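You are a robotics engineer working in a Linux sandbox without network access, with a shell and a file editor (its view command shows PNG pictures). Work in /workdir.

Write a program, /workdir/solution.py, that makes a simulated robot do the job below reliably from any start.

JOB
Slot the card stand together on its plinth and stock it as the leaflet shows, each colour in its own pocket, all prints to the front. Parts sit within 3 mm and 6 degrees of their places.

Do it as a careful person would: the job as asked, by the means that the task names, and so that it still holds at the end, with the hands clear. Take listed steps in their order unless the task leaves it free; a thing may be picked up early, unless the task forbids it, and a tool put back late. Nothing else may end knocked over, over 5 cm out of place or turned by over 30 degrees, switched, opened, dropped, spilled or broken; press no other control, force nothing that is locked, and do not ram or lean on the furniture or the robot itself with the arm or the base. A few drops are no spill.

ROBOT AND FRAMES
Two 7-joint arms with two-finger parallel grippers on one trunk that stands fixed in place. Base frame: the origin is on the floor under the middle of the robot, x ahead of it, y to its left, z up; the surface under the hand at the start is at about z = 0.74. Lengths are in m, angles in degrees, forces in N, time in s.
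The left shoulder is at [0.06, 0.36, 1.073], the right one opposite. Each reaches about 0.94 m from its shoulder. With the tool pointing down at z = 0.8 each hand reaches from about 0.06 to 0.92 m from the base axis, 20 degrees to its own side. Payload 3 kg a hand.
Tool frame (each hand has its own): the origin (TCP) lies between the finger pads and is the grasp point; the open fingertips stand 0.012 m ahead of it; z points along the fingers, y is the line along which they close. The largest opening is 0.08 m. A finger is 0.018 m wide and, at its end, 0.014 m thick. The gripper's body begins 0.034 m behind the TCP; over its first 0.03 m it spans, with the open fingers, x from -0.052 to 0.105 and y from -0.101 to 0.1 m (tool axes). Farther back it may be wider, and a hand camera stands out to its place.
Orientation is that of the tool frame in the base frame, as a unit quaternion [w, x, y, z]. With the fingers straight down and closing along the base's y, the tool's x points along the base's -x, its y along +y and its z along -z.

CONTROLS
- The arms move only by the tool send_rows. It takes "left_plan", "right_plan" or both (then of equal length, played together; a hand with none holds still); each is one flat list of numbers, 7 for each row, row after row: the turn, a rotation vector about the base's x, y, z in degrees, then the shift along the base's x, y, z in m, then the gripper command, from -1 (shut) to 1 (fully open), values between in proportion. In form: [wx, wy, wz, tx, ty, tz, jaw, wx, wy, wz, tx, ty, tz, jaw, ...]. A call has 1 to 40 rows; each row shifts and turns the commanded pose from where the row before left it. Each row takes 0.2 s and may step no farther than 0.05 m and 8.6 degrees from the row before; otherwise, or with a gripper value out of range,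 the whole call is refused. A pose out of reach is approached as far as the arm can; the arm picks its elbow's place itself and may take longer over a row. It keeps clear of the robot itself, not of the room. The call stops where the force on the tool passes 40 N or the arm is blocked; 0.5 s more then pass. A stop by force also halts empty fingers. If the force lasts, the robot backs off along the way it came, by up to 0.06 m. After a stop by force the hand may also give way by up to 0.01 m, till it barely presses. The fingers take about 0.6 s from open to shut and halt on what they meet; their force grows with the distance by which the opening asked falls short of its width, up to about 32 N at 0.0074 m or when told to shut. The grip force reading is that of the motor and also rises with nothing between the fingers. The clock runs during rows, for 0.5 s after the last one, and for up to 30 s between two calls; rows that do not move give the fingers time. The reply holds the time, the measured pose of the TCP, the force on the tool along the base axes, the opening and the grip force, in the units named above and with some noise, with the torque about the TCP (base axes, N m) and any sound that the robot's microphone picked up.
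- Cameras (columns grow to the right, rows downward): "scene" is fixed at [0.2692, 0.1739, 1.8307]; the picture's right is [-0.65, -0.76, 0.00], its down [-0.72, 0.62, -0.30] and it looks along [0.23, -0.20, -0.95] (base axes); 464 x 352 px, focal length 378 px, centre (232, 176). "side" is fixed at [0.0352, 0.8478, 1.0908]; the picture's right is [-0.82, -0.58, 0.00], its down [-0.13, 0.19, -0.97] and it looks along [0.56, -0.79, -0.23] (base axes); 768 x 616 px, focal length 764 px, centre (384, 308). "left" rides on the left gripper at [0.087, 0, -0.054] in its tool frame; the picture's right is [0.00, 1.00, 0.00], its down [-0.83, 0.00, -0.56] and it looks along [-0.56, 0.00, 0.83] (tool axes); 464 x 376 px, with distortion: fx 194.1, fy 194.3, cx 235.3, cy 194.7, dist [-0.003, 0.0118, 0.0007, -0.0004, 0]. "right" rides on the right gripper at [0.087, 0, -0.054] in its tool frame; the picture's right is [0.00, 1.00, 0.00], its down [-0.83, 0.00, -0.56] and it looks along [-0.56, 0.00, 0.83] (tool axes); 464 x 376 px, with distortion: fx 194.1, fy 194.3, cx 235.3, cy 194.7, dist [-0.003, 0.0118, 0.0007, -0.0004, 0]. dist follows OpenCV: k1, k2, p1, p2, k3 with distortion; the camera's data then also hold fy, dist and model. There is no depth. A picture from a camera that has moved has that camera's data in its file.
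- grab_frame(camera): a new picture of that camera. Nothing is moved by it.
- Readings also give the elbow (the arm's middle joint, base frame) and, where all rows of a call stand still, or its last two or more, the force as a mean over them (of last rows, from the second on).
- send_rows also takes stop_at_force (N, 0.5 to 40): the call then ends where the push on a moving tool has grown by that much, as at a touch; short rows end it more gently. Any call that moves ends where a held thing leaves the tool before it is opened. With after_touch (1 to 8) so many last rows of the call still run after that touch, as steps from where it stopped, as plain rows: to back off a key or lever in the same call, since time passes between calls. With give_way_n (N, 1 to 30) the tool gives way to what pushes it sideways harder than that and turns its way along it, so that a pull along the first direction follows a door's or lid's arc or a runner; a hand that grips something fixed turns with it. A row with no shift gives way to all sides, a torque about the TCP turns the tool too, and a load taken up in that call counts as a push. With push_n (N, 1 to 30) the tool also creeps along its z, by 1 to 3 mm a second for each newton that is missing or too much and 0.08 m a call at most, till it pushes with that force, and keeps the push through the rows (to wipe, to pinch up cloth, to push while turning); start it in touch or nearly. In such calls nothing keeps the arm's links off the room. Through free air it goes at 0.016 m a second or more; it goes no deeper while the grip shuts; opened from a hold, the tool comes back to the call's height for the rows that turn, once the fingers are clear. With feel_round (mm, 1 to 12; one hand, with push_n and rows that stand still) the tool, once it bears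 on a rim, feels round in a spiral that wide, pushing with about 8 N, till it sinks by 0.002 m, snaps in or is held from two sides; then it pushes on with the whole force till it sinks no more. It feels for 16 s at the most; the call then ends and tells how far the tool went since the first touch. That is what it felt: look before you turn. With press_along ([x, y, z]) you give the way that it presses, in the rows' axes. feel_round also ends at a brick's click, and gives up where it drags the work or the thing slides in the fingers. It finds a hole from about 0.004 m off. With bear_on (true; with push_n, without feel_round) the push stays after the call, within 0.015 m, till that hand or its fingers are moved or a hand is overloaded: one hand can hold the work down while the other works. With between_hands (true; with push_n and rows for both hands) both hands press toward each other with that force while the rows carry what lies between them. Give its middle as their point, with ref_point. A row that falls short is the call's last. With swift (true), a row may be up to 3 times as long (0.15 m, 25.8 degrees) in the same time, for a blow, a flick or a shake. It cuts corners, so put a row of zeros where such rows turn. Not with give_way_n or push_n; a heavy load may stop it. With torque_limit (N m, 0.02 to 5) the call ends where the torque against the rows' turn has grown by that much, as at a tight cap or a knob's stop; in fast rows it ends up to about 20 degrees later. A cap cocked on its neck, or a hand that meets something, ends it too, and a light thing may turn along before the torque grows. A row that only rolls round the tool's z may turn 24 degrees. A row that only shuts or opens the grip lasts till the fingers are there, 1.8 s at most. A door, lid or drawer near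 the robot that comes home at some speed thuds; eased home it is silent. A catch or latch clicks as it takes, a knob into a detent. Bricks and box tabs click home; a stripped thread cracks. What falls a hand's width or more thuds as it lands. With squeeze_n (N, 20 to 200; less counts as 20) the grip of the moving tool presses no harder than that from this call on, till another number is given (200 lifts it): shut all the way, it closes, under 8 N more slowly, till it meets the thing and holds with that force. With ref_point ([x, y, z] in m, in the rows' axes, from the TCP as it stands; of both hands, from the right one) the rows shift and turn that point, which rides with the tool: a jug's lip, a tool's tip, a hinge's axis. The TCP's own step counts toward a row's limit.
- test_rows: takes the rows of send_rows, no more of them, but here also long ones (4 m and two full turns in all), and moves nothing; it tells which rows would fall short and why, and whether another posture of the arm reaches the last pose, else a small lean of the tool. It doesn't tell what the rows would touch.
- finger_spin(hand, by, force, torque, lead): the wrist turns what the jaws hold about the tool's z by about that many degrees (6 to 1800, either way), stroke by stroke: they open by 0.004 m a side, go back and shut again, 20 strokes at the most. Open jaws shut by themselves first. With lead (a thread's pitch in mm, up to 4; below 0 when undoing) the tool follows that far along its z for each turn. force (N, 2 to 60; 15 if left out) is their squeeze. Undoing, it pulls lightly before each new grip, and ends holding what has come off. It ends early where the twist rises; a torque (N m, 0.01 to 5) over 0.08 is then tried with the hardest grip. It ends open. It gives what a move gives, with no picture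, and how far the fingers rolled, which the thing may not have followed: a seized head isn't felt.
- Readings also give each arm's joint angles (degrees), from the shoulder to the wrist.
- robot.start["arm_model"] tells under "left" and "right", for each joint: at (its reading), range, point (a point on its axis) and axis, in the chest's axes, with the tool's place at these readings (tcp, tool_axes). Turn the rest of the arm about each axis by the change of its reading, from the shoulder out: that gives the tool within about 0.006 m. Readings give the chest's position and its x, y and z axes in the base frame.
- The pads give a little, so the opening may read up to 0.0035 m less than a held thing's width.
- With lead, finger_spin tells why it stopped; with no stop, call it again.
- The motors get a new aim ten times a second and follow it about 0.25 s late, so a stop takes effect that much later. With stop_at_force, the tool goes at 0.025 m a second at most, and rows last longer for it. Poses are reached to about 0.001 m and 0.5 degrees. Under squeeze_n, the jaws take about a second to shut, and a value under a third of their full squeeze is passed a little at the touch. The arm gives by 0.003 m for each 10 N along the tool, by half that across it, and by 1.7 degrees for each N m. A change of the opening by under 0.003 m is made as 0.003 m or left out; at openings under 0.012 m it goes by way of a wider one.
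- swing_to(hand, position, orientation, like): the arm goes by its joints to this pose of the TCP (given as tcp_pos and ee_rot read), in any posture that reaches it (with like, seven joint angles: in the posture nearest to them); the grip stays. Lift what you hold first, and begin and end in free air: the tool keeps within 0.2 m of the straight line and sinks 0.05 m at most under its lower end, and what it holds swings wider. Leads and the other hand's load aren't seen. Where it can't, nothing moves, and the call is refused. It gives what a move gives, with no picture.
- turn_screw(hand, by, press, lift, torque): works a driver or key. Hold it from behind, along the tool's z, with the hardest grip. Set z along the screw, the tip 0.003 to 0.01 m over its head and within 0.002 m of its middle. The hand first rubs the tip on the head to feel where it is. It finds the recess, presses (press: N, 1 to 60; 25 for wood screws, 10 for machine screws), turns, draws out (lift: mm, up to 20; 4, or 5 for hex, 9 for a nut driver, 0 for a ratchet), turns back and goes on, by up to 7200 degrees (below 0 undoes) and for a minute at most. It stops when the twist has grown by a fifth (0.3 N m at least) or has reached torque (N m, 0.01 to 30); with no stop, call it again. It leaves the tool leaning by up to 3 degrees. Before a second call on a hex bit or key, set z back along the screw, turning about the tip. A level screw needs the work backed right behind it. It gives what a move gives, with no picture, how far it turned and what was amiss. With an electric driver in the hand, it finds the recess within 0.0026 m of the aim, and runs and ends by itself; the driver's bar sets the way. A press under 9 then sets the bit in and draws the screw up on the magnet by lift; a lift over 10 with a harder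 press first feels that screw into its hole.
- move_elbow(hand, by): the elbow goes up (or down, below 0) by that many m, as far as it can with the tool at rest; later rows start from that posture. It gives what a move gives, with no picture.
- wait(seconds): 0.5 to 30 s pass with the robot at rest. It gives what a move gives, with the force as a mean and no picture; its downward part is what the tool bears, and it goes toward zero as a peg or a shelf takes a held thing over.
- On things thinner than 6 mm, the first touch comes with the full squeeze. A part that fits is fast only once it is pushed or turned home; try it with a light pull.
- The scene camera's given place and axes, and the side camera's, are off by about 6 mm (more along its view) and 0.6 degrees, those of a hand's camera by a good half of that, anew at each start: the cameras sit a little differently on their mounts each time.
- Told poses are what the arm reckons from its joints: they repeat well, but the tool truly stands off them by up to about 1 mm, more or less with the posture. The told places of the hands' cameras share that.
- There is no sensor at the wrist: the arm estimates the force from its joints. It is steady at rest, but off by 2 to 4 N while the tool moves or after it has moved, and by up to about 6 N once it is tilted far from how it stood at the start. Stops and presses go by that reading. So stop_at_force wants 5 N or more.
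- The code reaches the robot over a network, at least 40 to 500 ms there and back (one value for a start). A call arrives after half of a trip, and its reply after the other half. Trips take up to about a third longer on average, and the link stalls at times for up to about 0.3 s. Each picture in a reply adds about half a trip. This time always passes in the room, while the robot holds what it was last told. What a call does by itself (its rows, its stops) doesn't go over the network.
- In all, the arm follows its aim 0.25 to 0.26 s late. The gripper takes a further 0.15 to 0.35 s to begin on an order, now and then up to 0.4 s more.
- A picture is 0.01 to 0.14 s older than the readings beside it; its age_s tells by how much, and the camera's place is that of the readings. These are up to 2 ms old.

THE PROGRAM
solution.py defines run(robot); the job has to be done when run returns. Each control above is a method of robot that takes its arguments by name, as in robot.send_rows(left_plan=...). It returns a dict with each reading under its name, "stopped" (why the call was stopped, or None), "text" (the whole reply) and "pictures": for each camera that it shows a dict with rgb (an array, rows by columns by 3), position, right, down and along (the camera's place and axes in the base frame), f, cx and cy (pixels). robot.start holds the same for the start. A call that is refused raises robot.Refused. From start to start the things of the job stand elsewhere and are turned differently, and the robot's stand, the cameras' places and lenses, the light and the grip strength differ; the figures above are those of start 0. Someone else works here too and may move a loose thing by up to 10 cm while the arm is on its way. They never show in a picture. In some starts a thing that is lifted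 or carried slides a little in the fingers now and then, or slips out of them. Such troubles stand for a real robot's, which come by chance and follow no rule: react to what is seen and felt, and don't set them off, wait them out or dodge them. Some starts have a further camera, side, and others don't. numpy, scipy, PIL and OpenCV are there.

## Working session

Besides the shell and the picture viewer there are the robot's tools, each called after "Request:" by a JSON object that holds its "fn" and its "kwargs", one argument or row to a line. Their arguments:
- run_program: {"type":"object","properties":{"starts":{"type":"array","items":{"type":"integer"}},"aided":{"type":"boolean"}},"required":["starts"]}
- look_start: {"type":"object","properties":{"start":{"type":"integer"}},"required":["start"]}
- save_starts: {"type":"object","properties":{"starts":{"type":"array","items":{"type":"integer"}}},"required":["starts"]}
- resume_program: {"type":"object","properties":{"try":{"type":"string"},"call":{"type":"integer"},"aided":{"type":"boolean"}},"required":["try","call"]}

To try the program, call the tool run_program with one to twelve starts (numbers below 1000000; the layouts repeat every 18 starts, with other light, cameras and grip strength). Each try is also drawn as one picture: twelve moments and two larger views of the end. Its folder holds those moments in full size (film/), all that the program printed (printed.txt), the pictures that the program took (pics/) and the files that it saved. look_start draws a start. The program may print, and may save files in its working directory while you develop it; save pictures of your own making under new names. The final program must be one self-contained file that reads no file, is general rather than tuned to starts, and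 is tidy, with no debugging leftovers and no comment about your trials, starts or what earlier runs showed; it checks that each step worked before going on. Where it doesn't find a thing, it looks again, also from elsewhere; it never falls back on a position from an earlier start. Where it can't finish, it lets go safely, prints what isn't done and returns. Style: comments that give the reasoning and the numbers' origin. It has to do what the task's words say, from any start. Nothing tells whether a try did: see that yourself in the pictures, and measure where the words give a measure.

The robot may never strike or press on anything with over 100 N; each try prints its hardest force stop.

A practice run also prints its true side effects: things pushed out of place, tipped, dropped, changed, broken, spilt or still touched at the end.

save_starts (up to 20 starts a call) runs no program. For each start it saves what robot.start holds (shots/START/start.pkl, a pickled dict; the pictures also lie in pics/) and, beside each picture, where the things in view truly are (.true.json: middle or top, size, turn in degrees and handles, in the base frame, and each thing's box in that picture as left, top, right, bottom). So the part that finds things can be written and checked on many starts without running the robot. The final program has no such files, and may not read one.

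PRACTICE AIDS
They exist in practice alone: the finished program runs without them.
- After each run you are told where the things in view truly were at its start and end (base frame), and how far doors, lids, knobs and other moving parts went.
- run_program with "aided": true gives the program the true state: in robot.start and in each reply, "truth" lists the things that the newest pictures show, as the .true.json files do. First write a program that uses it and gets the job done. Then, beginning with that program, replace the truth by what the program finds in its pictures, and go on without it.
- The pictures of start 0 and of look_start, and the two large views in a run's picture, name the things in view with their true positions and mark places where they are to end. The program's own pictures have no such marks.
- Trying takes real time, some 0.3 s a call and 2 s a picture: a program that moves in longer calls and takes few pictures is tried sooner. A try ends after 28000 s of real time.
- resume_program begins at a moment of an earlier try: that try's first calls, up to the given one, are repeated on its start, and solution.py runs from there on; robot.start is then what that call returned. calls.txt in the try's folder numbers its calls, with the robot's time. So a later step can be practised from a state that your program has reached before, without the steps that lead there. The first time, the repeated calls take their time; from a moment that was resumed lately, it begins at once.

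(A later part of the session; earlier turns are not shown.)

```bash
cd /workdir && cat src/c_body.py src/d_sight.py
```

```text
# ---------------------------------------------------------------- the robot's body

DOWN = turn("y", 180)  # fingers down, camera toward the robot
# The hand camera in the tool frame, from the task.
CAMERA = pose([0.087, 0, -0.054], np.c_[[0, 1, 0], [-0.8278, 0, -0.5611], [-0.5611, 0, 0.8278]])
# The gripper in the tool frame: spans from the task, split into the palm with its chamfer,
# the flange, the camera and the camera's rod.
PALM = boxes_mm([[-44, 26, -101, 101, -46, -34], [-52, 32, -101, 101, -112, -42],
                 [-65, 65, -70, 70, -160, -112], [72, 106, -20, 20, -86, -41],
                 [30, 75, -9, 9, -112, -64]])


def finger_boxes(gap):
    """Both fingers at an opening in mm: 18 x 14 mm at the tip, 26 mm thick at the root."""
    g = gap / 2
    one = [[-9, 9, g, g + 14, -8, 12], [-10, 10, g, g + 21, -18, -8], [-11, 11, g + 1, g + 27, -40, -18]]
    return boxes_mm(one + [[a, b, -d, -c, e, f] for a, b, c, d, e, f in one])


class Solids:
    """Oriented boxes in the base frame: middles, axes (columns) and half sizes."""

    def __init__(self, bodies):
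        self.middle = np.concatenate([put(T, B.mean(2)) for B, T in bodies])
        self.axes = np.concatenate([np.tile(T[:3, :3], (len(B), 1, 1)) for B, T in bodies])
        self.half = np.concatenate([(B[:, :, 1] - B[:, :, 0]) / 2 for B, _ in bodies])

    @property
    def corners(self):
        signs = np.array(list(np.ndindex(2, 2, 2))) * 2 - 1
        return self.middle[:, None] + np.einsum("mij,mkj->mki", self.axes, signs * self.half[:, None])

    def to_points(self, points):
        """Distance from points (..., 3) to each box."""
        local = np.einsum("...mi,mij->...mj", points[..., None, :] - self.middle, self.axes)
        return np.linalg.norm(np.maximum(abs(local) - self.half, 0), axis=-1)

    def clearance(self, boxes, poses, far=0.04):
        """For each pose, how far `boxes` stay from these (separating axes; `far` at most)."""
        poses = np.asarray(poses).reshape(-1, 4, 4)
        middles = np.einsum("nij,bj->nbi", poses[:, :3, :3], boxes.mean(2)) + poses[:, None, :3, 3]
        half = (boxes[:, :, 1] - boxes[:, :, 0]) / 2
        n, b, m = np.nonzero(self.to_points(middles) - np.linalg.norm(half, axis=1)[:, None] < far)
        own, other = poses[n, :3, :3].transpose(0, 2, 1), self.axes[m].transpose(0, 2, 1)
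        crossed = np.cross(own[:, :, None], other[:, None]).reshape(-1, 9, 3)
        length = np.linalg.norm(crossed, axis=2, keepdims=True)
        lines = np.concatenate([own, other, np.where(length > 1e-4, crossed / (length + 1e-12), own[:, :1])], 1)
        gap = (abs(lines @ (middles[n, b] - self.middle[m])[..., None])
               - abs(lines @ poses[n, :3, :3]) @ half[b, :, None]
               - abs(lines @ self.axes[m]) @ self.half[m, :, None])
        out = np.full(len(poses), far)
        np.minimum.at(out, n, gap.max((1, 2)))
        return out

    def hide(self, points, eye):
        """Which of the points a box hides from the eye."""
        start = np.einsum("nmi,mij->nmj", points[:, None] - self.middle, self.axes)
        ray = np.einsum("mi,mij->mj", eye - self.middle, self.axes) - start
        ray[abs(ray) < 1e-9] = 1e-9
        a, b = (-self.half - start) / ray, (self.half - start) / ray
        enter, leave = np.minimum(a, b).max(2), np.maximum(a, b).min(2)
        return ((enter < leave) & (leave > 0) & (enter < 1)).any(1)


class Kinematics:
    """One arm after robot.start["arm_model"], for stacks of postures (joint angles in rad)."""

    # Balls that cover the links, as (from joint, to joint, share of the way, radius).
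    BALLS = ([(1, 2, s, 0.075) for s in (0, 0.5, 0.75, 1)] + [(3, 3, 0, 0.085)]
             + [(3, 5, s, 0.08) for s in (0.25, 0.45, 0.65, 0.85)] + [(5, 5, 0, 0.08)])

    def __init__(self, model, chest):
        self.at = np.array(model["at"]) * DEG
        self.low, self.high = np.array(model["range"]).T * DEG
        self.points = put(chest, model["point"])
        axes = np.array(model["axis"]) @ chest[:3, :3].T
        self.axes = axes / np.linalg.norm(axes, axis=1, keepdims=True)
        self.home = chest @ pose(model["tcp"], Rotation.from_matrix(np.array(model["tool_axes"]).T).as_matrix())
        self.cross = np.cross(np.eye(3)[None], self.axes[:, None])
        self.side = np.sign(self.points[0, 1])  # 1 for the left arm, -1 for the right

    def chain(self, q):
        """Tool poses, and each joint's point and axis."""
        q = np.atleast_2d(q) - self.at
        R, p = np.tile(np.eye(3), (len(q), 1, 1)), np.zeros((len(q), 3))
        points, axes = [], []
        for j, K in enumerate(self.cross):
            points.append(R @ self.points[j] + p)
            axes.append(R @ self.axes[j])
            angle = q[:, j, None, None]
            R = R @ (np.eye(3) + np.sin(angle) * K + (1 - np.cos(angle)) * (K @ K))
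            p = points[-1] - R @ self.points[j]
        tool = np.tile(np.eye(4), (len(q), 1, 1))
        tool[:, :3, :3], tool[:, :3, 3] = R @ self.home[:3, :3], R @ self.home[:3, 3] + p
        return tool, np.stack(points, 1), np.stack(axes, 1)

    def balls(self, q):
        """Middles (n, balls, 3) and radii of the links, from the upper arm to the flange."""
        tool, points, _ = self.chain(q)
        middles = [points[:, a] + (points[:, b] - points[:, a]) * s for a, b, s, _ in self.BALLS]
        middles += [tool[:, :3, 3] - tool[:, :3, 2] * back for back in (0.17, 0.225)]
        return np.stack(middles, 1), np.array([ball[3] for ball in self.BALLS] + [0.06, 0.065])

    def solve(self, poses, seed=None):
        """Postures for tool poses, and the room (degrees) each leaves to its joint limits,
        which is below 0 where the pose is out of reach. Without a seed the elbow is up."""
        poses = np.asarray(poses).reshape(-1, 4, 4)
        if seed is None:
            q = np.tile(np.array([0, 15, 0, 120, 0, 45, 0]) * DEG, (len(poses), 1))
            wrist = poses[:, :3, 3] - 0.15 * poses[:, :3, 2] - self.points[0]
            q[:, 0] = -self.side * np.arctan2(wrist[:, 1], wrist[:, 0])
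            twist = self.chain(q)[0][:, :3, :3].transpose(0, 2, 1) @ poses[:, :3, :3]
            roll = -self.side * np.arctan2(twist[:, 1, 0] - twist[:, 0, 1], twist[:, 0, 0] + twist[:, 1, 1])
            centre = (self.low[6] + self.high[6]) / 2
            q[:, 6] = (roll - centre + np.pi) % (2 * np.pi) + centre - np.pi
        else:
            q = np.broadcast_to(seed, (len(poses), 7)).copy()
        for step in range(24):
            tool, points, axes = self.chain(q)
            error = np.c_[poses[:, :3, 3] - tool[:, :3, 3], 0.3 * Rotation.from_matrix(
                poses[:, :3, :3] @ tool[:, :3, :3].transpose(0, 2, 1)).as_rotvec()]
            J = np.concatenate([np.cross(axes, tool[:, None, :3, 3] - points), 0.3 * axes], 2)
            back = J @ np.linalg.inv(J.transpose(0, 2, 1) @ J + 2e-4 * np.eye(6))
            # The spare freedom keeps the elbow up and the joints 25 degrees off their limits.
            wish = np.maximum(self.low + 25 * DEG - q, 0) + np.minimum(self.high - 25 * DEG - q, 0)
            wish[:, 2] -= 0.25 * q[:, 2]
            wish *= step < 18 and seed is None
            move = (back @ (error - np.einsum("nj,njk->nk", wish, J))[..., None])[..., 0] + wish
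            move *= np.minimum(1, 0.4 / (abs(move).max(1, keepdims=True) + 1e-9))
            q = np.clip(q + move, self.low, self.high)
        room = np.minimum(q - self.low, self.high - q)
        room[:, 3] = np.minimum(room[:, 3], q[:, 3] - 30 * DEG)  # at 27 degrees the arm is stretched
        return q, np.where(np.linalg.norm(error, axis=1) < MM, room.min(1) / DEG, -1)


# ---------------------------------------------------------------- pictures and exact poses

class Link:
    """A pose that rides on a parent (an arm or another link) or stands in the base frame."""

    def __init__(self, local=None, parent=None):
        self.local, self.parent = local, parent

    @property
    def chain(self):
        return (self.parent.chain if self.parent else []) + [self]

    @property
    def T(self):
        return self.parent.T @ self.local if self.parent else self.local

    def attach(self, parent):
        self.local, self.parent = inv(parent.T) @ self.T if parent else self.T, parent


class Thing(Link):
    def __init__(self, name, shape, colour):
        super().__init__()
        self.name, self.shape, self.colour = name, shape, colour


def solids_of(things):
    return Solids([(thing.shape.boxes, thing.T) for thing in things])


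# Hue (degrees), saturation and value that each material spans once white is balanced, as measured
# under many lights. The first entry that fits a pixel names it.
KINDS = {"pink": (-58, -4, 0.13, 0.52, 0.22, 2), "red": (-8, 9, 0.4, 1, 0.15, 2),
         "yellow": (45, 68, 0.38, 1, 0.2, 2), "green": (92, 130, 0.26, 1, 0.1, 2),
         "blue": (205, 244, 0.26, 1, 0.08, 2), "purple": (252, 300, 0.22, 1, 0.08, 2),
         "wood": (30, 50, 0.18, 0.62, 0.35, 2), "pale": (28, 66, 0.09, 0.3, 0.6, 2),
         "brown": (8, 30, 0.1, 1, 0.16, 0.85), "mat": (135, 165, 0.24, 0.7, 0.16, 2),
         "teal": (110, 190, 0.1, 0.24, 0.2, 2), "white": (-60, 300, 0, 0.2, 0.33, 2),
         "dark": (-60, 300, 0, 1, 0, 0.33)}
NAMES = list(KINDS) + ["other", "hidden", "print"]
HIDDEN = NAMES.index("hidden")
PACK_COLOURS = tuple(NAMES[:6])
GAMMA = 2.1  # of the cameras' grey levels, near that of sRGB


def white_of(rgb):
    """The colour cast: table, leaflet and fingers make near-white the commonest pale colour."""
    pale = rgb[::3, ::3].reshape(-1, 3)
    pale = pale[(pale.max(1) < 250) & (pale.min(1) > 60)]
    casts, cast = np.log(pale[:, ::2] / pale[:, 1:2]), np.array([0.04, -0.05])
    for radius in (0.2, 0.15, 0.1, 0.06, 0.04, 0.04):
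        near = np.linalg.norm(casts - cast, axis=1) < radius
        cast = casts[near].mean(0) if near.any() else cast
    return np.exp([cast[0], 0, cast[1]])


class Mount(Link):
    """What all pictures of a camera share: its error against the told place, and its cast."""

    def __init__(self):
        super().__init__(np.eye(4))
        self.casts = []


Samples = collections.namedtuple("Samples", "points at normals outline")


def beside(samples, at, normals, reach):
    """Which samples have one of these edge pixels within reach, running the same way."""
    across, along = [np.subtract((samples.at * way).sum(1)[:, None], way @ at.T)
                     for way in (samples.normals, samples.normals[:, ::-1] * [1, -1])]
    return ((abs(across) < reach) & (abs(along) < 2.5) & (abs(samples.normals @ normals.T) > 0.8)).any(1)


class View:
    """One picture, freed of its distortion; `robot` holds the boxes of what moves and hides."""

    def __init__(self, picture, mount, robot):
        # The told centre counts from the picture's corner, OpenCV from the first pixel's middle.
        self.focal = np.array([picture["f"], picture.get("fy", picture["f"])])
        self.centre = np.array([picture["cx"], picture["cy"]]) - 0.5
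        K = np.r_[np.c_[np.diag(self.focal), self.centre], [[0, 0, 1]]]
        rgb = np.asarray(picture["rgb"], np.float32)
        self.size = rgb.shape[1::-1]
        maps = cv2.initUndistortRectifyMap(K, np.array(picture.get("dist", [0.0] * 5), float), None, K,
                                           self.size, cv2.CV_32FC1)
        self.rgb = cv2.remap(rgb, *maps, cv2.INTER_CUBIC, borderMode=cv2.BORDER_REPLICATE).clip(0)
        # The lens blurs light, not grey levels; in those a bright part would look 0.9 pixels too wide.
        self.light = (self.rgb / 255) ** GAMMA
        axes = Rotation.from_matrix(np.c_[picture["right"], picture["down"], picture["along"]])
        # The chain from the base frame to the camera; `stand` can take up an error of the arm.
        self.mount = mount
        self.stand = Link(np.eye(4), mount)
        self.base = Link(inv(pose(picture["position"], axes.as_matrix())), self.stand)
        self.robot = robot
        mount.casts.append(white_of(rgb))
        balanced = cv2.GaussianBlur(self.rgb, (0, 0), 0.6) / (255 * np.median(mount.casts, 0))
        hue, sat, val = cv2.split(cv2.cvtColor(balanced.astype(np.float32), cv2.COLOR_RGB2HSV))
        hue = (hue + 60) % 360 - 60
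        fits = [(hue >= a) & (hue <= b) & (sat >= c) & (sat <= d) & (val >= e) & (val <= f)
                for a, b, c, d, e, f in KINDS.values()]
        self.kinds = np.select(fits, range(len(fits)), NAMES.index("other")).astype(np.uint8)
        # Where the mat meets wood, the blur mixes a thin line of the green pack's hue.
        mat, wood = [cv2.dilate(np.uint8(self.shows(*names)), np.ones((5, 5))) > 0
                     for names in (("mat", "teal"), ("wood", "pale", "brown"))]
        self.kinds[self.shows("green") & mat & wood] = NAMES.index("other")

    def shows(self, *names):
        return np.isin(self.kinds, [NAMES.index(name) for name in names])

    @property
    def eye(self):
        return inv(self.base.T)[:3, 3]

    def pixels(self, points):
        """Where points in the camera's frame are seen."""
        return points[..., :2] / np.maximum(points[..., 2:], 0.01) * self.focal + self.centre

    def project(self, points):
        return self.pixels(put(self.base.T, points))

    def cover(self, solids):
        """Mask of the pixels that these boxes cover, and one pixel more."""
        mask = np.zeros(self.kinds.shape, np.uint8)
        for corners in put(self.base.T, solids.corners):
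            if corners[:, 2].max() > 0.02:
                cv2.fillConvexPoly(mask, cv2.convexHull(self.pixels(corners).round().astype(np.int32)), 1)
        return cv2.dilate(mask, np.ones((3, 3))) > 0

    def edge_samples(self, thing, solids):
        """Points on the thing's edges that are in sight, 4 pixels apart."""
        edges, T, eye = thing.shape.edges, thing.T, self.eye
        ends = self.project(put(T, edges[:, :2]))
        run = ends[:, 1] - ends[:, 0]
        length = np.linalg.norm(run, axis=1)
        facing = (np.einsum("nfi,ni->nf", edges[:, 2:], put(inv(T), eye) - edges[:, 0]) > 0).sum(1)
        counts = np.clip(length / 4 - 0.3, 0, 80).astype(int) * (facing > 0)
        edge = np.repeat(np.arange(len(edges)), counts)
        share = np.concatenate([(np.arange(n) + 0.65) / (n + 0.3) for n in counts])
        points = edges[edge, 0] + (edges[edge, 1] - edges[edge, 0]) * share[:, None]
        outside = put(T, points + edges[edge, 2:].sum(1) * 0.3 * MM)
        at = self.project(outside)
        keep = (at > 8).all(1) & (at < np.array(self.size) - 9).all(1) & (put(self.base.T, outside)[:, 2] > 0.03)
        keep[keep] = ~solids.hide(outside[keep], eye) & ~self.robot.hide(outside[keep], eye)
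        edge = edge[keep]
        return Samples(points[keep], at[keep], run[edge, ::-1] * [-1, 1] / length[edge, None], facing[edge] == 1)

    def distinct_samples(self, shown, scene, reach):
        """For each thing shown, the edge points and normals that no other edge runs close beside."""
        solids = solids_of(scene)
        seen = {thing: self.edge_samples(thing, solids) for thing in shown}
        if any(len(samples.at) for samples in seen.values()):
            seen.update({thing: self.edge_samples(thing, solids) for thing in scene if thing not in seen})
        for thing in shown:
            own, others = seen[thing], [samples for other, samples in seen.items() if other is not thing]
            # Of a thing's own edges its outline is the clearer, so only a crease gives way to that.
            doubtful = ~own.outline & beside(own, own.at[own.outline], own.normals[own.outline], max(3, reach + 1))
            if others:
                doubtful |= beside(own, np.concatenate([samples.at for samples in others]),
                                   np.concatenate([samples.normals for samples in others]), min(3, reach + 1))
            if not doubtful.all():
                yield thing, own.points[~doubtful], own.normals[~doubtful]

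    def find_edges(self, at, normals, reach):
        """The sharpest change of colour within reach across each pixel place, and a weight."""
        steps = np.arange(-reach - 1, reach + 1.01, 0.25)
        grid = (at[:, None, None] + normals[:, None, None] * steps[:, None]
                + (normals[:, ::-1] * [1, -1])[:, None, None] * np.linspace(-2, 2, 5)[:, None, None])
        grid = grid.reshape(len(at), -1, 2).astype(np.float32)
        light = cv2.remap(self.light, grid, None, cv2.INTER_CUBIC).reshape(len(at), 5, -1, 3).mean(1)
        # Back to grey levels, by one factor for each profile, which leaves its shape as it is.
        profile = light * 255 / GAMMA / light.mean(1, keepdims=True).clip(0.002) ** (1 - 1 / GAMMA)
        slope, steps = np.linalg.norm(profile[:, 6:] - profile[:, :-6], axis=2), steps[4:-4]
        before, here, after = slope[:, :-2], slope[:, 1:-1], slope[:, 2:]
        merit = here * (here >= before) * (here > after) * np.exp(-0.5 * (steps / (0.7 * reach)) ** 2)
        best = np.arange(len(at)), merit.argmax(1)
        bend = before[best] - 2 * here[best] + after[best] - 1e-9
        offset = steps[best[1]] + 0.125 * np.clip((before[best] - after[best]) / bend, -1, 1)
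        # Grain gives slopes of up to about 6 grey levels; from 30 on an edge is certain.
        return at + normals * offset[:, None], np.clip((here[best] - 6) / 24, 0, 1) * (merit[best] > 0)


def spread(mm, degrees):
    """How far a pose may be off: one number or three for the shifts, and so for the turns."""
    return np.r_[np.broadcast_to(mm, 3) * MM, np.broadcast_to(degrees, 3) * DEG] + 1e-7


def fit(views, shown, free, scene, reaches=(4, 3, 2, 1.5, 1.5)):
    """Moves the links in `free` (each with its spread) until the edges of the things `shown` lie
    on edges in the views; `scene` lists all that can hide them. Returns for each shown thing the
    share of its edge samples that found an edge, and their number."""
    column = {link: 6 * i for i, link in enumerate(free)}
    guess = [inv(link.local) for link in free]
    stiffness = np.concatenate(list(free.values())) ** -2
    for reach in reaches:
        marks = [(view, thing, points, normals, *view.find_edges(view.project(put(thing.T, points)), normals, reach))
                 for view in views for thing, points, normals in view.distinct_samples(shown, scene, reach)]
        for _ in range(3):
            H = np.diag(stiffness)
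            pull = stiffness * np.concatenate([to_twist(G @ link.local) for G, link in zip(guess, free)])
            tally = {thing: np.zeros(2) for thing in shown}
            for view, thing, points, normals, found, weights in marks:
                chain, stages = view.base.chain + thing.chain, []
                for link in chain[::-1]:
                    stages.insert(0, points)
                    points = put(link.local, points)
                miss = ((view.pixels(points) - found) * normals).sum(1)
                scaled = normals * view.focal / points[:, 2:]
                lever = np.c_[scaled, -(scaled * points[:, :2]).sum(1) / points[:, 2]]
                J = np.zeros((len(points), len(pull)))
                for link, stage in zip(chain, stages):
                    lever = lever @ link.local[:3, :3]
                    if link in column:
                        J[:, column[link]:column[link] + 6] = np.c_[lever, np.cross(stage, lever)]
                # Neighbouring samples share their errors, so each counts as good to 0.7 pixels.
                trust = weights / (1 + (miss / (0.3 * reach)) ** 2) / 0.7 ** 2
                H += J.T @ (J * trust[:, None])
                pull += J.T @ (trust * miss)
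                tally[thing] += ((weights > 0.1) & (abs(miss) < 1)).sum(), len(miss)
            for link, move in zip(free, np.linalg.solve(H, -pull).reshape(-1, 6)):
                link.local = link.local @ from_twist(move)
    return {thing: (good / max(count, 1), count) for thing, (good, count) in tally.items()}
```

```bash
cd /workdir && cat src/e_find.py src/f_arm.py
```

```text
# ---------------------------------------------------------------- finding things by their colours

def merits(*wanted, worth=1.0, **special):
    """What a pixel of each kind says for a surface of the wanted kinds. The ground speaks against
    it; the colour of some other thing says nothing, since that thing may stand in front."""
    table = dict.fromkeys(NAMES, 0.0)
    table.update(white=-1, pale=-0.7, brown=-1, mat=-1, other=-0.5, dark=-0.3)
    if "brown" in wanted or "white" in wanted:
        table.update(wood=-0.3)
    if "wood" in wanted or "white" in wanted:
        table.update(pale=worth / 2)  # overexposed wood, or white in warm light
    table.update(dict.fromkeys(wanted, worth), **special)
    return tuple(table.values())


class Pattern:
    """Surface points with their area normals, and the merits that hold at each."""

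    def __init__(self, *patches):
        self.points = np.concatenate([p for p, _, _ in patches]).astype(np.float32)
        self.normals = np.concatenate([n for _, n, _ in patches]).astype(np.float32)
        self.tables = tuple(table for _, _, table in patches)
        self.layer = np.concatenate([np.full(len(p), i) for i, (p, _, _) in enumerate(patches)])


def pattern_of(thing, pitch):
    points, normals = thing.shape.skin(pitch)
    if thing.shape is not PACK:
        return Pattern((points, normals, merits(thing.colour)))
    # The label is 64 x 86 mm, white with flowers in the pack's colour. White counts for it only
    # where the colour frames it ("print"), or the table would be taken for a label.
    front = normals[:, 1] < 0
    label = front & (abs(points[:, 0]) < 32 * MM) & (abs(points[:, 2]) < 43 * MM)
    tables = (merits(thing.colour, print=-0.2), merits(thing.colour, print=0.6, white=-0.5, pale=-0.4),
              merits(thing.colour, worth=0.5, print=1, white=-0.1, pale=-0.1, brown=-0.6))
    return Pattern(*[(points[part], normals[part], table)
                     for part, table in zip((~front, front & ~label, label), tables)])


def flat_patch(boxes, pitch, table, cut=()):
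    """The face y = 0 of boxes on the leaflet, given as [x0, x1, z0, z1] in mm."""
    points, normals = Shape(*[[[a, b, 0, 1, c, d] for a, b, c, d in rows] for rows in (boxes, cut)]).skin(pitch)
    front = normals[:, 1] < 0
    return points[front], normals[front], table


def leaflet_pattern():
    """The bottom row of the leaflet: the finished stand on the left, the map on the right."""
    plan, cells, stand = [63, 141, 11, 80], [70, 133, 29, 69], [-122, -82, 22, 68]
    return Pattern(flat_patch([plan], 7, merits("wood", worth=2), [cells]),
                   flat_patch([cells], 7, merits(*PACK_COLOURS, worth=3)),
                   flat_patch([stand], 10, merits(*PACK_COLOURS, "wood", "teal", "dark", "mat", "brown")),
                   flat_patch([[-200, 200, 5, 90]], 16, merits("white", worth=0.3), [plan, [-140, -65, 5, 90]]))


def rack_pattern(parts):
    """The base's bare rim, and the top 20 mm of each part, which its neighbours do not hide."""
    points, normals = RACK.skin(16)
    rim = (normals[:, 2] > 0) & ((abs(points[:, 0]) > 0.1) | (points[:, 1] < -0.1))
    patches = [(points[rim], normals[rim], merits("brown"))]
    for part in parts:
        points, normals = part.shape.skin(20)
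        top = points[:, 2] > part.shape.high[2] - (60 if part.shape is CHEEK else 20) * MM
        patches.append((put(part.local, points[top]), normals[top] @ part.local[:3, :3].T, merits(part.colour)))
    return Pattern(*patches)


class Evidence:
    """Views in which the robot and the things already known no longer count."""

    def __init__(self, views, known=(), colour=None):
        self.views, self.kinds, self.maps = views, [], {}
        for view in views:
            kinds, robot = view.kinds.copy(), view.cover(view.robot)
            for thing in known:
                own = view.shows(thing.colour, "white", "pale", "other", "dark") | (thing.shape is LEAFLET)
                kinds[view.cover(Solids([(thing.shape.hull, thing.T)])) & own] = HIDDEN
            if colour in PACK_COLOURS:
                framed = self._framed((kinds == NAMES.index(colour)) & ~robot)
                kinds[framed & ~view.shows(*PACK_COLOURS, "mat")] = NAMES.index("print")
            kinds[robot] = HIDDEN
            self.kinds.append(kinds)

    @staticmethod
    def _framed(mask):
        """The convex hulls of the mask's patches, with gaps of up to 6 pixels bridged."""
        framed = np.zeros(mask.shape, np.uint8)
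        count, patches = cv2.connectedComponents(cv2.dilate(np.uint8(mask), np.ones((7, 7))))
        for i in np.nonzero(np.bincount(patches[mask], minlength=count) > 40)[0]:
            cv2.fillConvexPoly(framed, cv2.convexHull(cv2.findNonZero(np.uint8(mask & (patches == i)))), 1)
        return framed > 0

    def match(self, pattern, poses, blur):
        """For each pose, the area (m2) that bears the pattern out, less the area against it."""
        key = pattern.tables, blur
        if key not in self.maps:
            self.maps[key] = [np.stack([cv2.GaussianBlur(np.float32(table)[kinds], (0, 0), blur)
                                        for table in pattern.tables]) for kinds in self.kinds]
        gain = np.zeros(len(poses))
        for view, layers in zip(self.views, self.maps[key]):
            C = (view.base.T @ poses).astype(np.float32)
            points = C[:, :3, :3] @ pattern.points.T + C[:, :3, 3:]
            facing = -((C[:, :3, :3] @ pattern.normals.T) * points).sum(1) / np.sqrt((points ** 2).sum(1))
            depth = np.maximum(points[:, 2], 0.01)
            u, v = [(points[:, a] / depth * view.focal[a] + view.centre[a] + 0.5).astype(np.int32) for a in (0, 1)]
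            inside = (u >= 0) & (u < view.size[0]) & (v >= 0) & (v < view.size[1]) & (facing > 0)
            gain += (layers[pattern.layer, v * inside, u * inside] * facing * inside).sum(1)
        return gain

    def share(self, pattern, T):
        """Of the area that says something, the net share for the pattern; and that area per view."""
        either = copy.copy(pattern)
        either.tables = tuple(tuple(map(abs, table)) for table in pattern.tables)
        area = self.match(either, T[None], 0.7)[0]
        return self.match(pattern, T[None], 0.7)[0] / max(area, 1e-9), area / len(self.views)

    def likely_places(self, colours, region, height, count):
        """Places in the region ((x0, x1), (y0, y1)) where most views show one of the colours."""
        lattice = np.insert(grid(region, 0.015), 2, height, axis=2)
        places = lattice.reshape(-1, 3)
        heat, sights = np.zeros(len(places)), np.full(len(places), 1.5)  # one view alone proves little
        for view, kinds in zip(self.views, self.kinds):
            masks = np.stack([np.isin(kinds, [NAMES.index(c) for c in colours]), kinds != HIDDEN], 2)
            found = cv2.remap(cv2.GaussianBlur(np.float32(masks), (0, 0), 7),
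                              np.float32(view.project(lattice)), None, cv2.INTER_NEAREST)
            heat += np.sqrt(found[..., 0].ravel())
            sights += found[..., 1].ravel()
        return places[np.argsort(-heat / sights)[:count]]

    def climb(self, pattern, poses, wander, blurs, keep, loose=None):
        """The best few of the poses, each moved by trial and error to where it matches best.
        `wander` is the spread of the first trials, about the base axes. A `loose` shape rests
        with its lowest corner between the table and the plinth's top."""
        random = np.random.default_rng(0)
        for blur in blurs:
            gain = np.concatenate([self.match(pattern, poses[i:i + 1000], blur) for i in range(0, len(poses), 1000)])
            poses = poses[np.argsort(-gain)[:keep]]
            for shrink in (1, 0.8, 0.6, 0.5):
                moves = from_twist(random.normal(size=(len(poses), 16, 6)) * wander * shrink * blur / blurs[0]
                                   * (random.random((len(poses), 16, 6)) < 0.6) * (np.arange(16) > 0)[:, None])
                trials = np.repeat(poses[:, None], 16, 1)
                trials[..., :3, :3] = moves[..., :3, :3] @ trials[..., :3, :3]
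                trials[..., :3, 3] += moves[..., :3, 3]
                if loose:
                    foot = (trials[..., 2, :3] @ loose.corners.T).min(-1) + trials[..., 2, 3] - TABLE
                    trials[..., 2, 3] += np.clip(foot, 0, 16 * MM) - foot
                gain = self.match(pattern, trials.reshape(-1, 4, 4), blur).reshape(-1, 16)
                poses = trials[np.arange(len(poses)), gain.argmax(1)]
            keep = max(keep // 2, 2)
        return poses[np.argsort(-gain.max(1))]


def grid(region, pitch):
    return np.stack(np.meshgrid(*[np.arange(a, b, pitch) for a, b in region]), -1)


def every_way(places, rests, yaws):
    """Poses for all places, ways to rest (poses over a place on the ground) and yaws."""
    turned = np.array([turn("z", yaw) @ rest for rest in rests for yaw in yaws])
    poses = np.tile(turned, (len(places), 1, 1, 1))
    poses[..., :2, 3] += places[:, None, :2]
    poses[..., 2, 3] += TABLE
    return poses.reshape(-1, 4, 4)


def resting(shape, *turns):
    """The shape, turned in these ways, on the ground with its middle over the origin."""
    out = []
    for T in turns:
        corners = put(T, shape.corners)
        out.append(pose(-np.r_[put(T, shape.middle)[:2], corners[:, 2].min()]) @ T)
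    return out


class Scene:
    """All things of the job, with their poses as far as they are known."""

    REGION = ((0.2, 0.92), (-0.66, 0.62))  # the table within the arms' reach

    def __init__(self):
        self.plinth = Thing("plinth", PLINTH, "wood")
        self.leaflet = Thing("leaflet", LEAFLET, "white")
        self.rack, self.tray = Thing("rack", RACK, "brown"), Thing("tray", TRAY, "brown")
        self.cheeks = [Thing(f"cheek {i + 1}", CHEEK, "wood") for i in range(2)]
        self.boards = [Thing(f"board {i + 1}", shape, colour)
                       for i, (shape, colour) in enumerate(zip(BOARDS, ("teal", "white", "white", "teal")))]
        self.sign = Thing("price sign", SIGN, "dark")
        self.shelves = [Thing(f"shelf {i + 1}", SHELF, "wood") for i in range(3)]
        self.packs = [Thing(f"{colour} pack", PACK, colour) for colour in PACK_COLOURS]
        self.racked = [self.sign, *self.boards, *self.cheeks]  # as the rack holds them
        self.things = [self.plinth, self.leaflet, self.rack, self.tray, *self.racked, *self.shelves, *self.packs]

    def known(self, *but):
        return [thing for thing in self.things if thing.local is not None and thing not in but]

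    def find_plinth(self, views):
        evidence, plinth = Evidence(views, self.known(self.plinth)), self.plinth
        places = evidence.likely_places(["wood", "pale"], self.REGION, TABLE + 0.016, 150)
        starts = every_way(places, resting(PLINTH, np.eye(4)), range(-180, 0, 30))
        best = evidence.climb(pattern_of(plinth, 16), starts, spread((12, 12, 0), (0, 0, 8)), (5, 2.5, 1.2), 8)[0]
        if evidence.share(pattern_of(plinth, 16), best)[0] < 0.5:
            return False
        # Its outline is nearly square; only the slots tell which side is the front.
        trials = []
        for yaw in (0, 90, 180, 270):
            plinth.local = best @ turn("z", yaw)
            sight = fit(views, [plinth], {plinth: spread((8, 8, 0), (0, 0, 5))}, self.known(), (6, 4, 3, 2))
            trials.append((sight[plinth][0], yaw, plinth.local))
        plinth.local = max(trials)[2]
        return True

    def find_leaflet(self, views):
        evidence, pattern = Evidence(views, self.known(self.leaflet)), leaflet_pattern()
        # It stands on a ledge 4 mm high; the starts have the map's middle over their place.
        lean = turn("x", -30)
        rest = pose(-put(lean, np.array([102, 0, 45]) * MM) * [1, 1, 0] + [0, 0, 4 * MM]) @ lean
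        places = evidence.likely_places(PACK_COLOURS + ("wood",), ((0.55, 1.05), (-0.6, 0.5)), TABLE + 0.043, 400)
        starts = every_way(places, [rest], (-110, -90, -70))
        for _ in range(4):
            best = evidence.climb(pattern, starts, spread((6, 6, 0), (0, 0, 2.5)), (3, 2, 1, 0.7), 12)[0]
            colours = self._map_colours(evidence, best).sum(0)
            # A pack that stands there looks much like the map, but has one colour only.
            if evidence.share(pattern, best)[0] > 0.5 and (colours > 0.03 * colours.sum()).sum() >= 4:
                self.leaflet.local = best
                return True
            starts = starts[np.linalg.norm(starts[:, :2, 3] - best[:2, 3], axis=1) > 0.05]
        return False

    @staticmethod
    def _map_colours(evidence, leaflet):
        """How much of each pack colour (columns) shows in each of the map's cells (rows)."""
        areas = np.zeros((6, 6))
        for (i, (x, z)), (j, colour) in itertools.product(enumerate(MAP_CELLS), enumerate(PACK_COLOURS)):
            only = tuple(float(name == colour) for name in NAMES)
            cell = Pattern(flat_patch([[x - 11, x + 11, z - 3, z + 3]], 3, only))
            areas[i, j] = evidence.match(cell, leaflet[None], 0.7)[0]
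        return areas

    def read_map(self, views):
        """The packs in the order of the map's cells, or None if the views leave a doubt."""
        areas = self._map_colours(Evidence(views, self.known(self.leaflet)), self.leaflet.T)
        order = areas.argmax(1)
        clear = len(set(order)) == 6 and (areas.max(1) > 0.6 * areas.sum(1)).all()
        return [self.packs[j] for j in order] if clear else None

    def find_rack(self, views):
        evidence, rack = Evidence(views, self.known(self.rack, *self.racked)), self.rack
        for i, part in enumerate(self.racked):  # 45 mm apart, the cheeks' tall ends to the right
            part.parent, part.local = rack, shift(0, 45 * (i - 3), 8) @ turn("z", -90 * (part.shape is CHEEK))
        pattern = rack_pattern(self.racked)
        # Floor and carpet share its colours, so every place is tried.
        starts = every_way(grid(self.REGION, 0.025).reshape(-1, 2), resting(RACK, np.eye(4)), range(-150, -29, 15))
        rack.local = evidence.climb(pattern, starts, spread((10, 10, 0), (0, 0, 5)), (5, 3, 1.5, 0.7), 16)[0]
        shown = [rack, *self.racked]
        sight = fit(views, shown, {rack: spread((5, 5, 1), (0, 0, 2))}, self.known(), (4, 3, 2, 1.5))
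        found = np.median([share for share, _ in sight.values()]) > 0.5
        if not found:
            for thing in shown:
                thing.local, thing.parent = None, None
        return found

    def find_tray(self, views):
        evidence, pattern = Evidence(views, self.known(self.tray)), pattern_of(self.tray, 22)
        # The floor is brown too, so the search keeps to where the shelves and packs lie.
        middle = np.median([thing.T[:2, 3] for thing in self.shelves + self.packs if thing.local is not None], 0)
        places = evidence.likely_places(["brown"], middle[:, None] + [-0.15, 0.15], TABLE + 0.008, 150)
        starts = every_way(places, resting(TRAY, np.eye(4)), range(-180, 0, 30))
        self.tray.local = evidence.climb(pattern, starts, spread((15, 15, 0), (0, 0, 6)), (6, 3, 1.5), 8)[0]
        fit(views, [self.tray], {self.tray: spread((10, 10, 0), (0, 0, 3))}, self.known(), (8, 5, 3, 2))

    def find_loose(self, thing, views, region=REGION):
        """Looks for a part that stands or lies anywhere in the region; says whether it is there."""
        others, middle = self.known(thing, self.tray, self.rack), pose(thing.shape.middle)
        across = "y" if thing.shape is CHEEK else "x"
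        rests = resting(thing.shape, np.eye(4), turn(across, 90), turn(across, -90))
        if thing.shape is PACK:
            rests += resting(PACK, turn("y", 90))
        coarse, fine = pattern_of(thing, 16), pattern_of(thing, 7)
        before = thing.local, thing.parent
        for _ in range(3):
            evidence = Evidence(views, others, thing.colour)
            places = np.concatenate([evidence.likely_places([thing.colour, "print"], region, TABLE + height, 35)
                                     for height in (0.02, 0.06)])
            starts = raised(every_way(places, rests, range(0, 360, 20)), 4)
            rough = evidence.climb(coarse, starts, spread((7, 7, 3), (5, 5, 9)), (4, 3), 24, thing.shape)[:6]
            both_ways = np.concatenate([rough, rough @ middle @ turn("z", 180) @ inv(middle)])
            best = evidence.climb(fine, both_ways, spread(2.5, 3), (2, 1.3, 0.7), 6, thing.shape)[0]
            thing.local, thing.parent = best, None
            edges, count = fit(views, [thing], {thing: spread(4, 5)}, self.known(), (3, 2, 1.5, 1.5))[thing]
            # True finds have over 0.55 of their area and of their edges, false ones under 0.4.
            if evidence.share(fine, thing.T)[0] > 0.4 and edges > 0.5 and count > 25:
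                return True
            others.append(copy.copy(thing))  # something else of that colour: look past it
        thing.local, thing.parent = before
        return False

    def read_print(self, pack, views):
        """Turns a pack's frame so that its print is on the right face and the right way up.
        Returns whether the views showed that; if not, a standing pack counts as upright."""
        evidence, fine = Evidence(views, self.known(pack, self.tray, self.rack), pack.colour), pattern_of(pack, 7)
        if evidence.match(fine, np.array([pack.T, pack.T @ turn("z", 180)]), 0.7).argmax():
            pack.local = pack.local @ turn("z", 180)
        top, bottom = [self._writing(pack, views, z) for z in (30, -30)]
        if bottom > top + 0.04:
            pack.local = pack.local @ turn("y", 180)
        return abs(top - bottom) > 0.04

    def _writing(self, pack, views, z):
        """How much darker the label is at this height than 8 mm above and below. The greeting
        makes that 0.1 to 0.3 at the top, the stems leave 0 at the bottom; unseen counts as 0.05."""
        marks = put(pack.T, np.array([[x, -12.2, z + dz] for dz in (-8, -1.5, 1.5, 8)
                                      for x in np.r_[-18:-7:2, 8:19:2]]) * MM)
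        best, solids = (0.3 / MM, 0.05), solids_of(self.known(pack))
        for view in views:
            at = view.project(marks)
            sharpness = np.linalg.norm(at[0] - at[-12]) / (16 * MM)
            if (sharpness > best[0] and put(inv(pack.T), view.eye)[1] < -0.05
                    and (at > 2).all() and (at < np.array(view.size) - 3).all()
                    and not (solids.hide(marks, view.eye) | view.robot.hide(marks, view.eye)).any()):
                rows = cv2.remap(view.rgb, np.float32(at[None]), None, cv2.INTER_LINEAR).reshape(4, -1).mean(1)
                best = sharpness, 1 - rows[1:3].sum() / rows[::3].sum()
        return best[1]
# ---------------------------------------------------------------- moving one arm

class Trouble(Exception):
    """A step did not work out; the text says how."""


class NoWay(Trouble):
    """An arm cannot get somewhere; it has touched nothing in trying."""


class Arm(Link):
    """Keeps the commanded pose of one hand, since rows are steps from that pose."""

    parent = None

    def __init__(self, robot, name, readings):
        self.robot, self.name, self.readings = robot, name, readings
        chest = pose(readings["chest position"], np.array(readings["chest axes"]).T)
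        self.model = Kinematics(robot.start["arm_model"][name], chest)
        self.aim = self.tool
        self.opening = round(self.gap)  # asked, in mm
        self.width = 0                  # of the part that it took last, in mm
        self.mount = Mount()

    @property
    def tool(self):
        w, x, y, z = self.readings[self.name + "_ee_rot"]
        return pose(self.readings[self.name + "_tcp_pos"], Rotation.from_quat([x, y, z, w]).as_matrix())

    local = tool

    @property
    def joints(self):
        return np.array(self.readings[self.name + "_joint angles"]) * DEG

    @property
    def gap(self):
        return self.readings[self.name + "_finger_gap"] / MM

    @property
    def holds(self):
        """The pads give, so the opening reads up to 3.5 mm less than the part's width."""
        return -3.5 < self.gap - self.width < 2

    def rows(self, poses, **options):
        """One row for each pose. Returns whether a touch that was asked for ended them."""
        for first in range(0, len(poses), 40):
            plan, passed = [], [self.aim]
            for T in poses[first:first + 40]:
                # The robot rounds rows to four decimals; the aim follows the rounded steps.
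                spin = Rotation.from_matrix(T[:3, :3] @ self.aim[:3, :3].T).as_rotvec(degrees=True).round(4)
                step = (T[:3, 3] - self.aim[:3, 3]).round(4)
                self.aim = pose(self.aim[:3, 3] + step,
                                Rotation.from_rotvec(spin, degrees=True).as_matrix() @ self.aim[:3, :3])
                passed.append(self.aim)
                plan += [*spin, *step, min(self.opening / 40 - 1, 1)]
            reply = self.robot.send_rows(**{self.name + "_plan": [float(v) for v in plan]}, **options)
            self.readings.update(reply)
            why = reply["stopped"] or ""
            if "as much as was asked" in why:
                # After a touch the aim lies on the rows' line, after other stops at the tool.
                line = [between(A, B, s) for A, B in zip(passed, passed[1:]) for s in np.linspace(0, 1, 21)]
                self.aim = min(line, key=lambda T: np.hypot(*apart(T, self.tool))) if "line" in why else self.tool
                return True
            if why or any("out of reach" in key for key in reply):
                self.aim = self.tool
                raise self._trouble(why)
        return False

    def _trouble(self, why):
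        return Trouble(why.split(";")[0]) if why else NoWay(f"the {self.name} hand cannot get there")

    def line(self, *goals, step=30, **options):
        """Straight through the goals, at `step` mm and at most 8 degrees a row."""
        poses, here = [], self.aim
        for goal in goals:
            mm, degrees = apart(here, goal)
            count = int(max(mm / step, degrees / min(8, step))) + 1
            poses += [between(here, goal, (i + 1) / count) for i in range(count)]
            here = goal
        return self.rows(poses, **options)

    def jaws(self, opening, **options):
        self.opening = opening
        self.rows([self.aim], **options)

    def swing(self, goal, posture):
        """By the joints to a pose."""
        x, y, z, w = Rotation.from_matrix(goal[:3, :3]).as_quat()
        try:
            reply = self.robot.swing_to(hand=self.name, position=goal[:3, 3].tolist(),
                                        orientation=[float(v) for v in (w, x, y, z)],
                                        like=(posture / DEG).tolist())
        except self.robot.Refused:
            raise self._trouble(None) from None
        self.readings.update(reply)
        self.aim = goal
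        if reply["stopped"] or max(apart(goal, self.tool)) > 4:
            self.aim = self.tool
            raise self._trouble(reply["stopped"])
```

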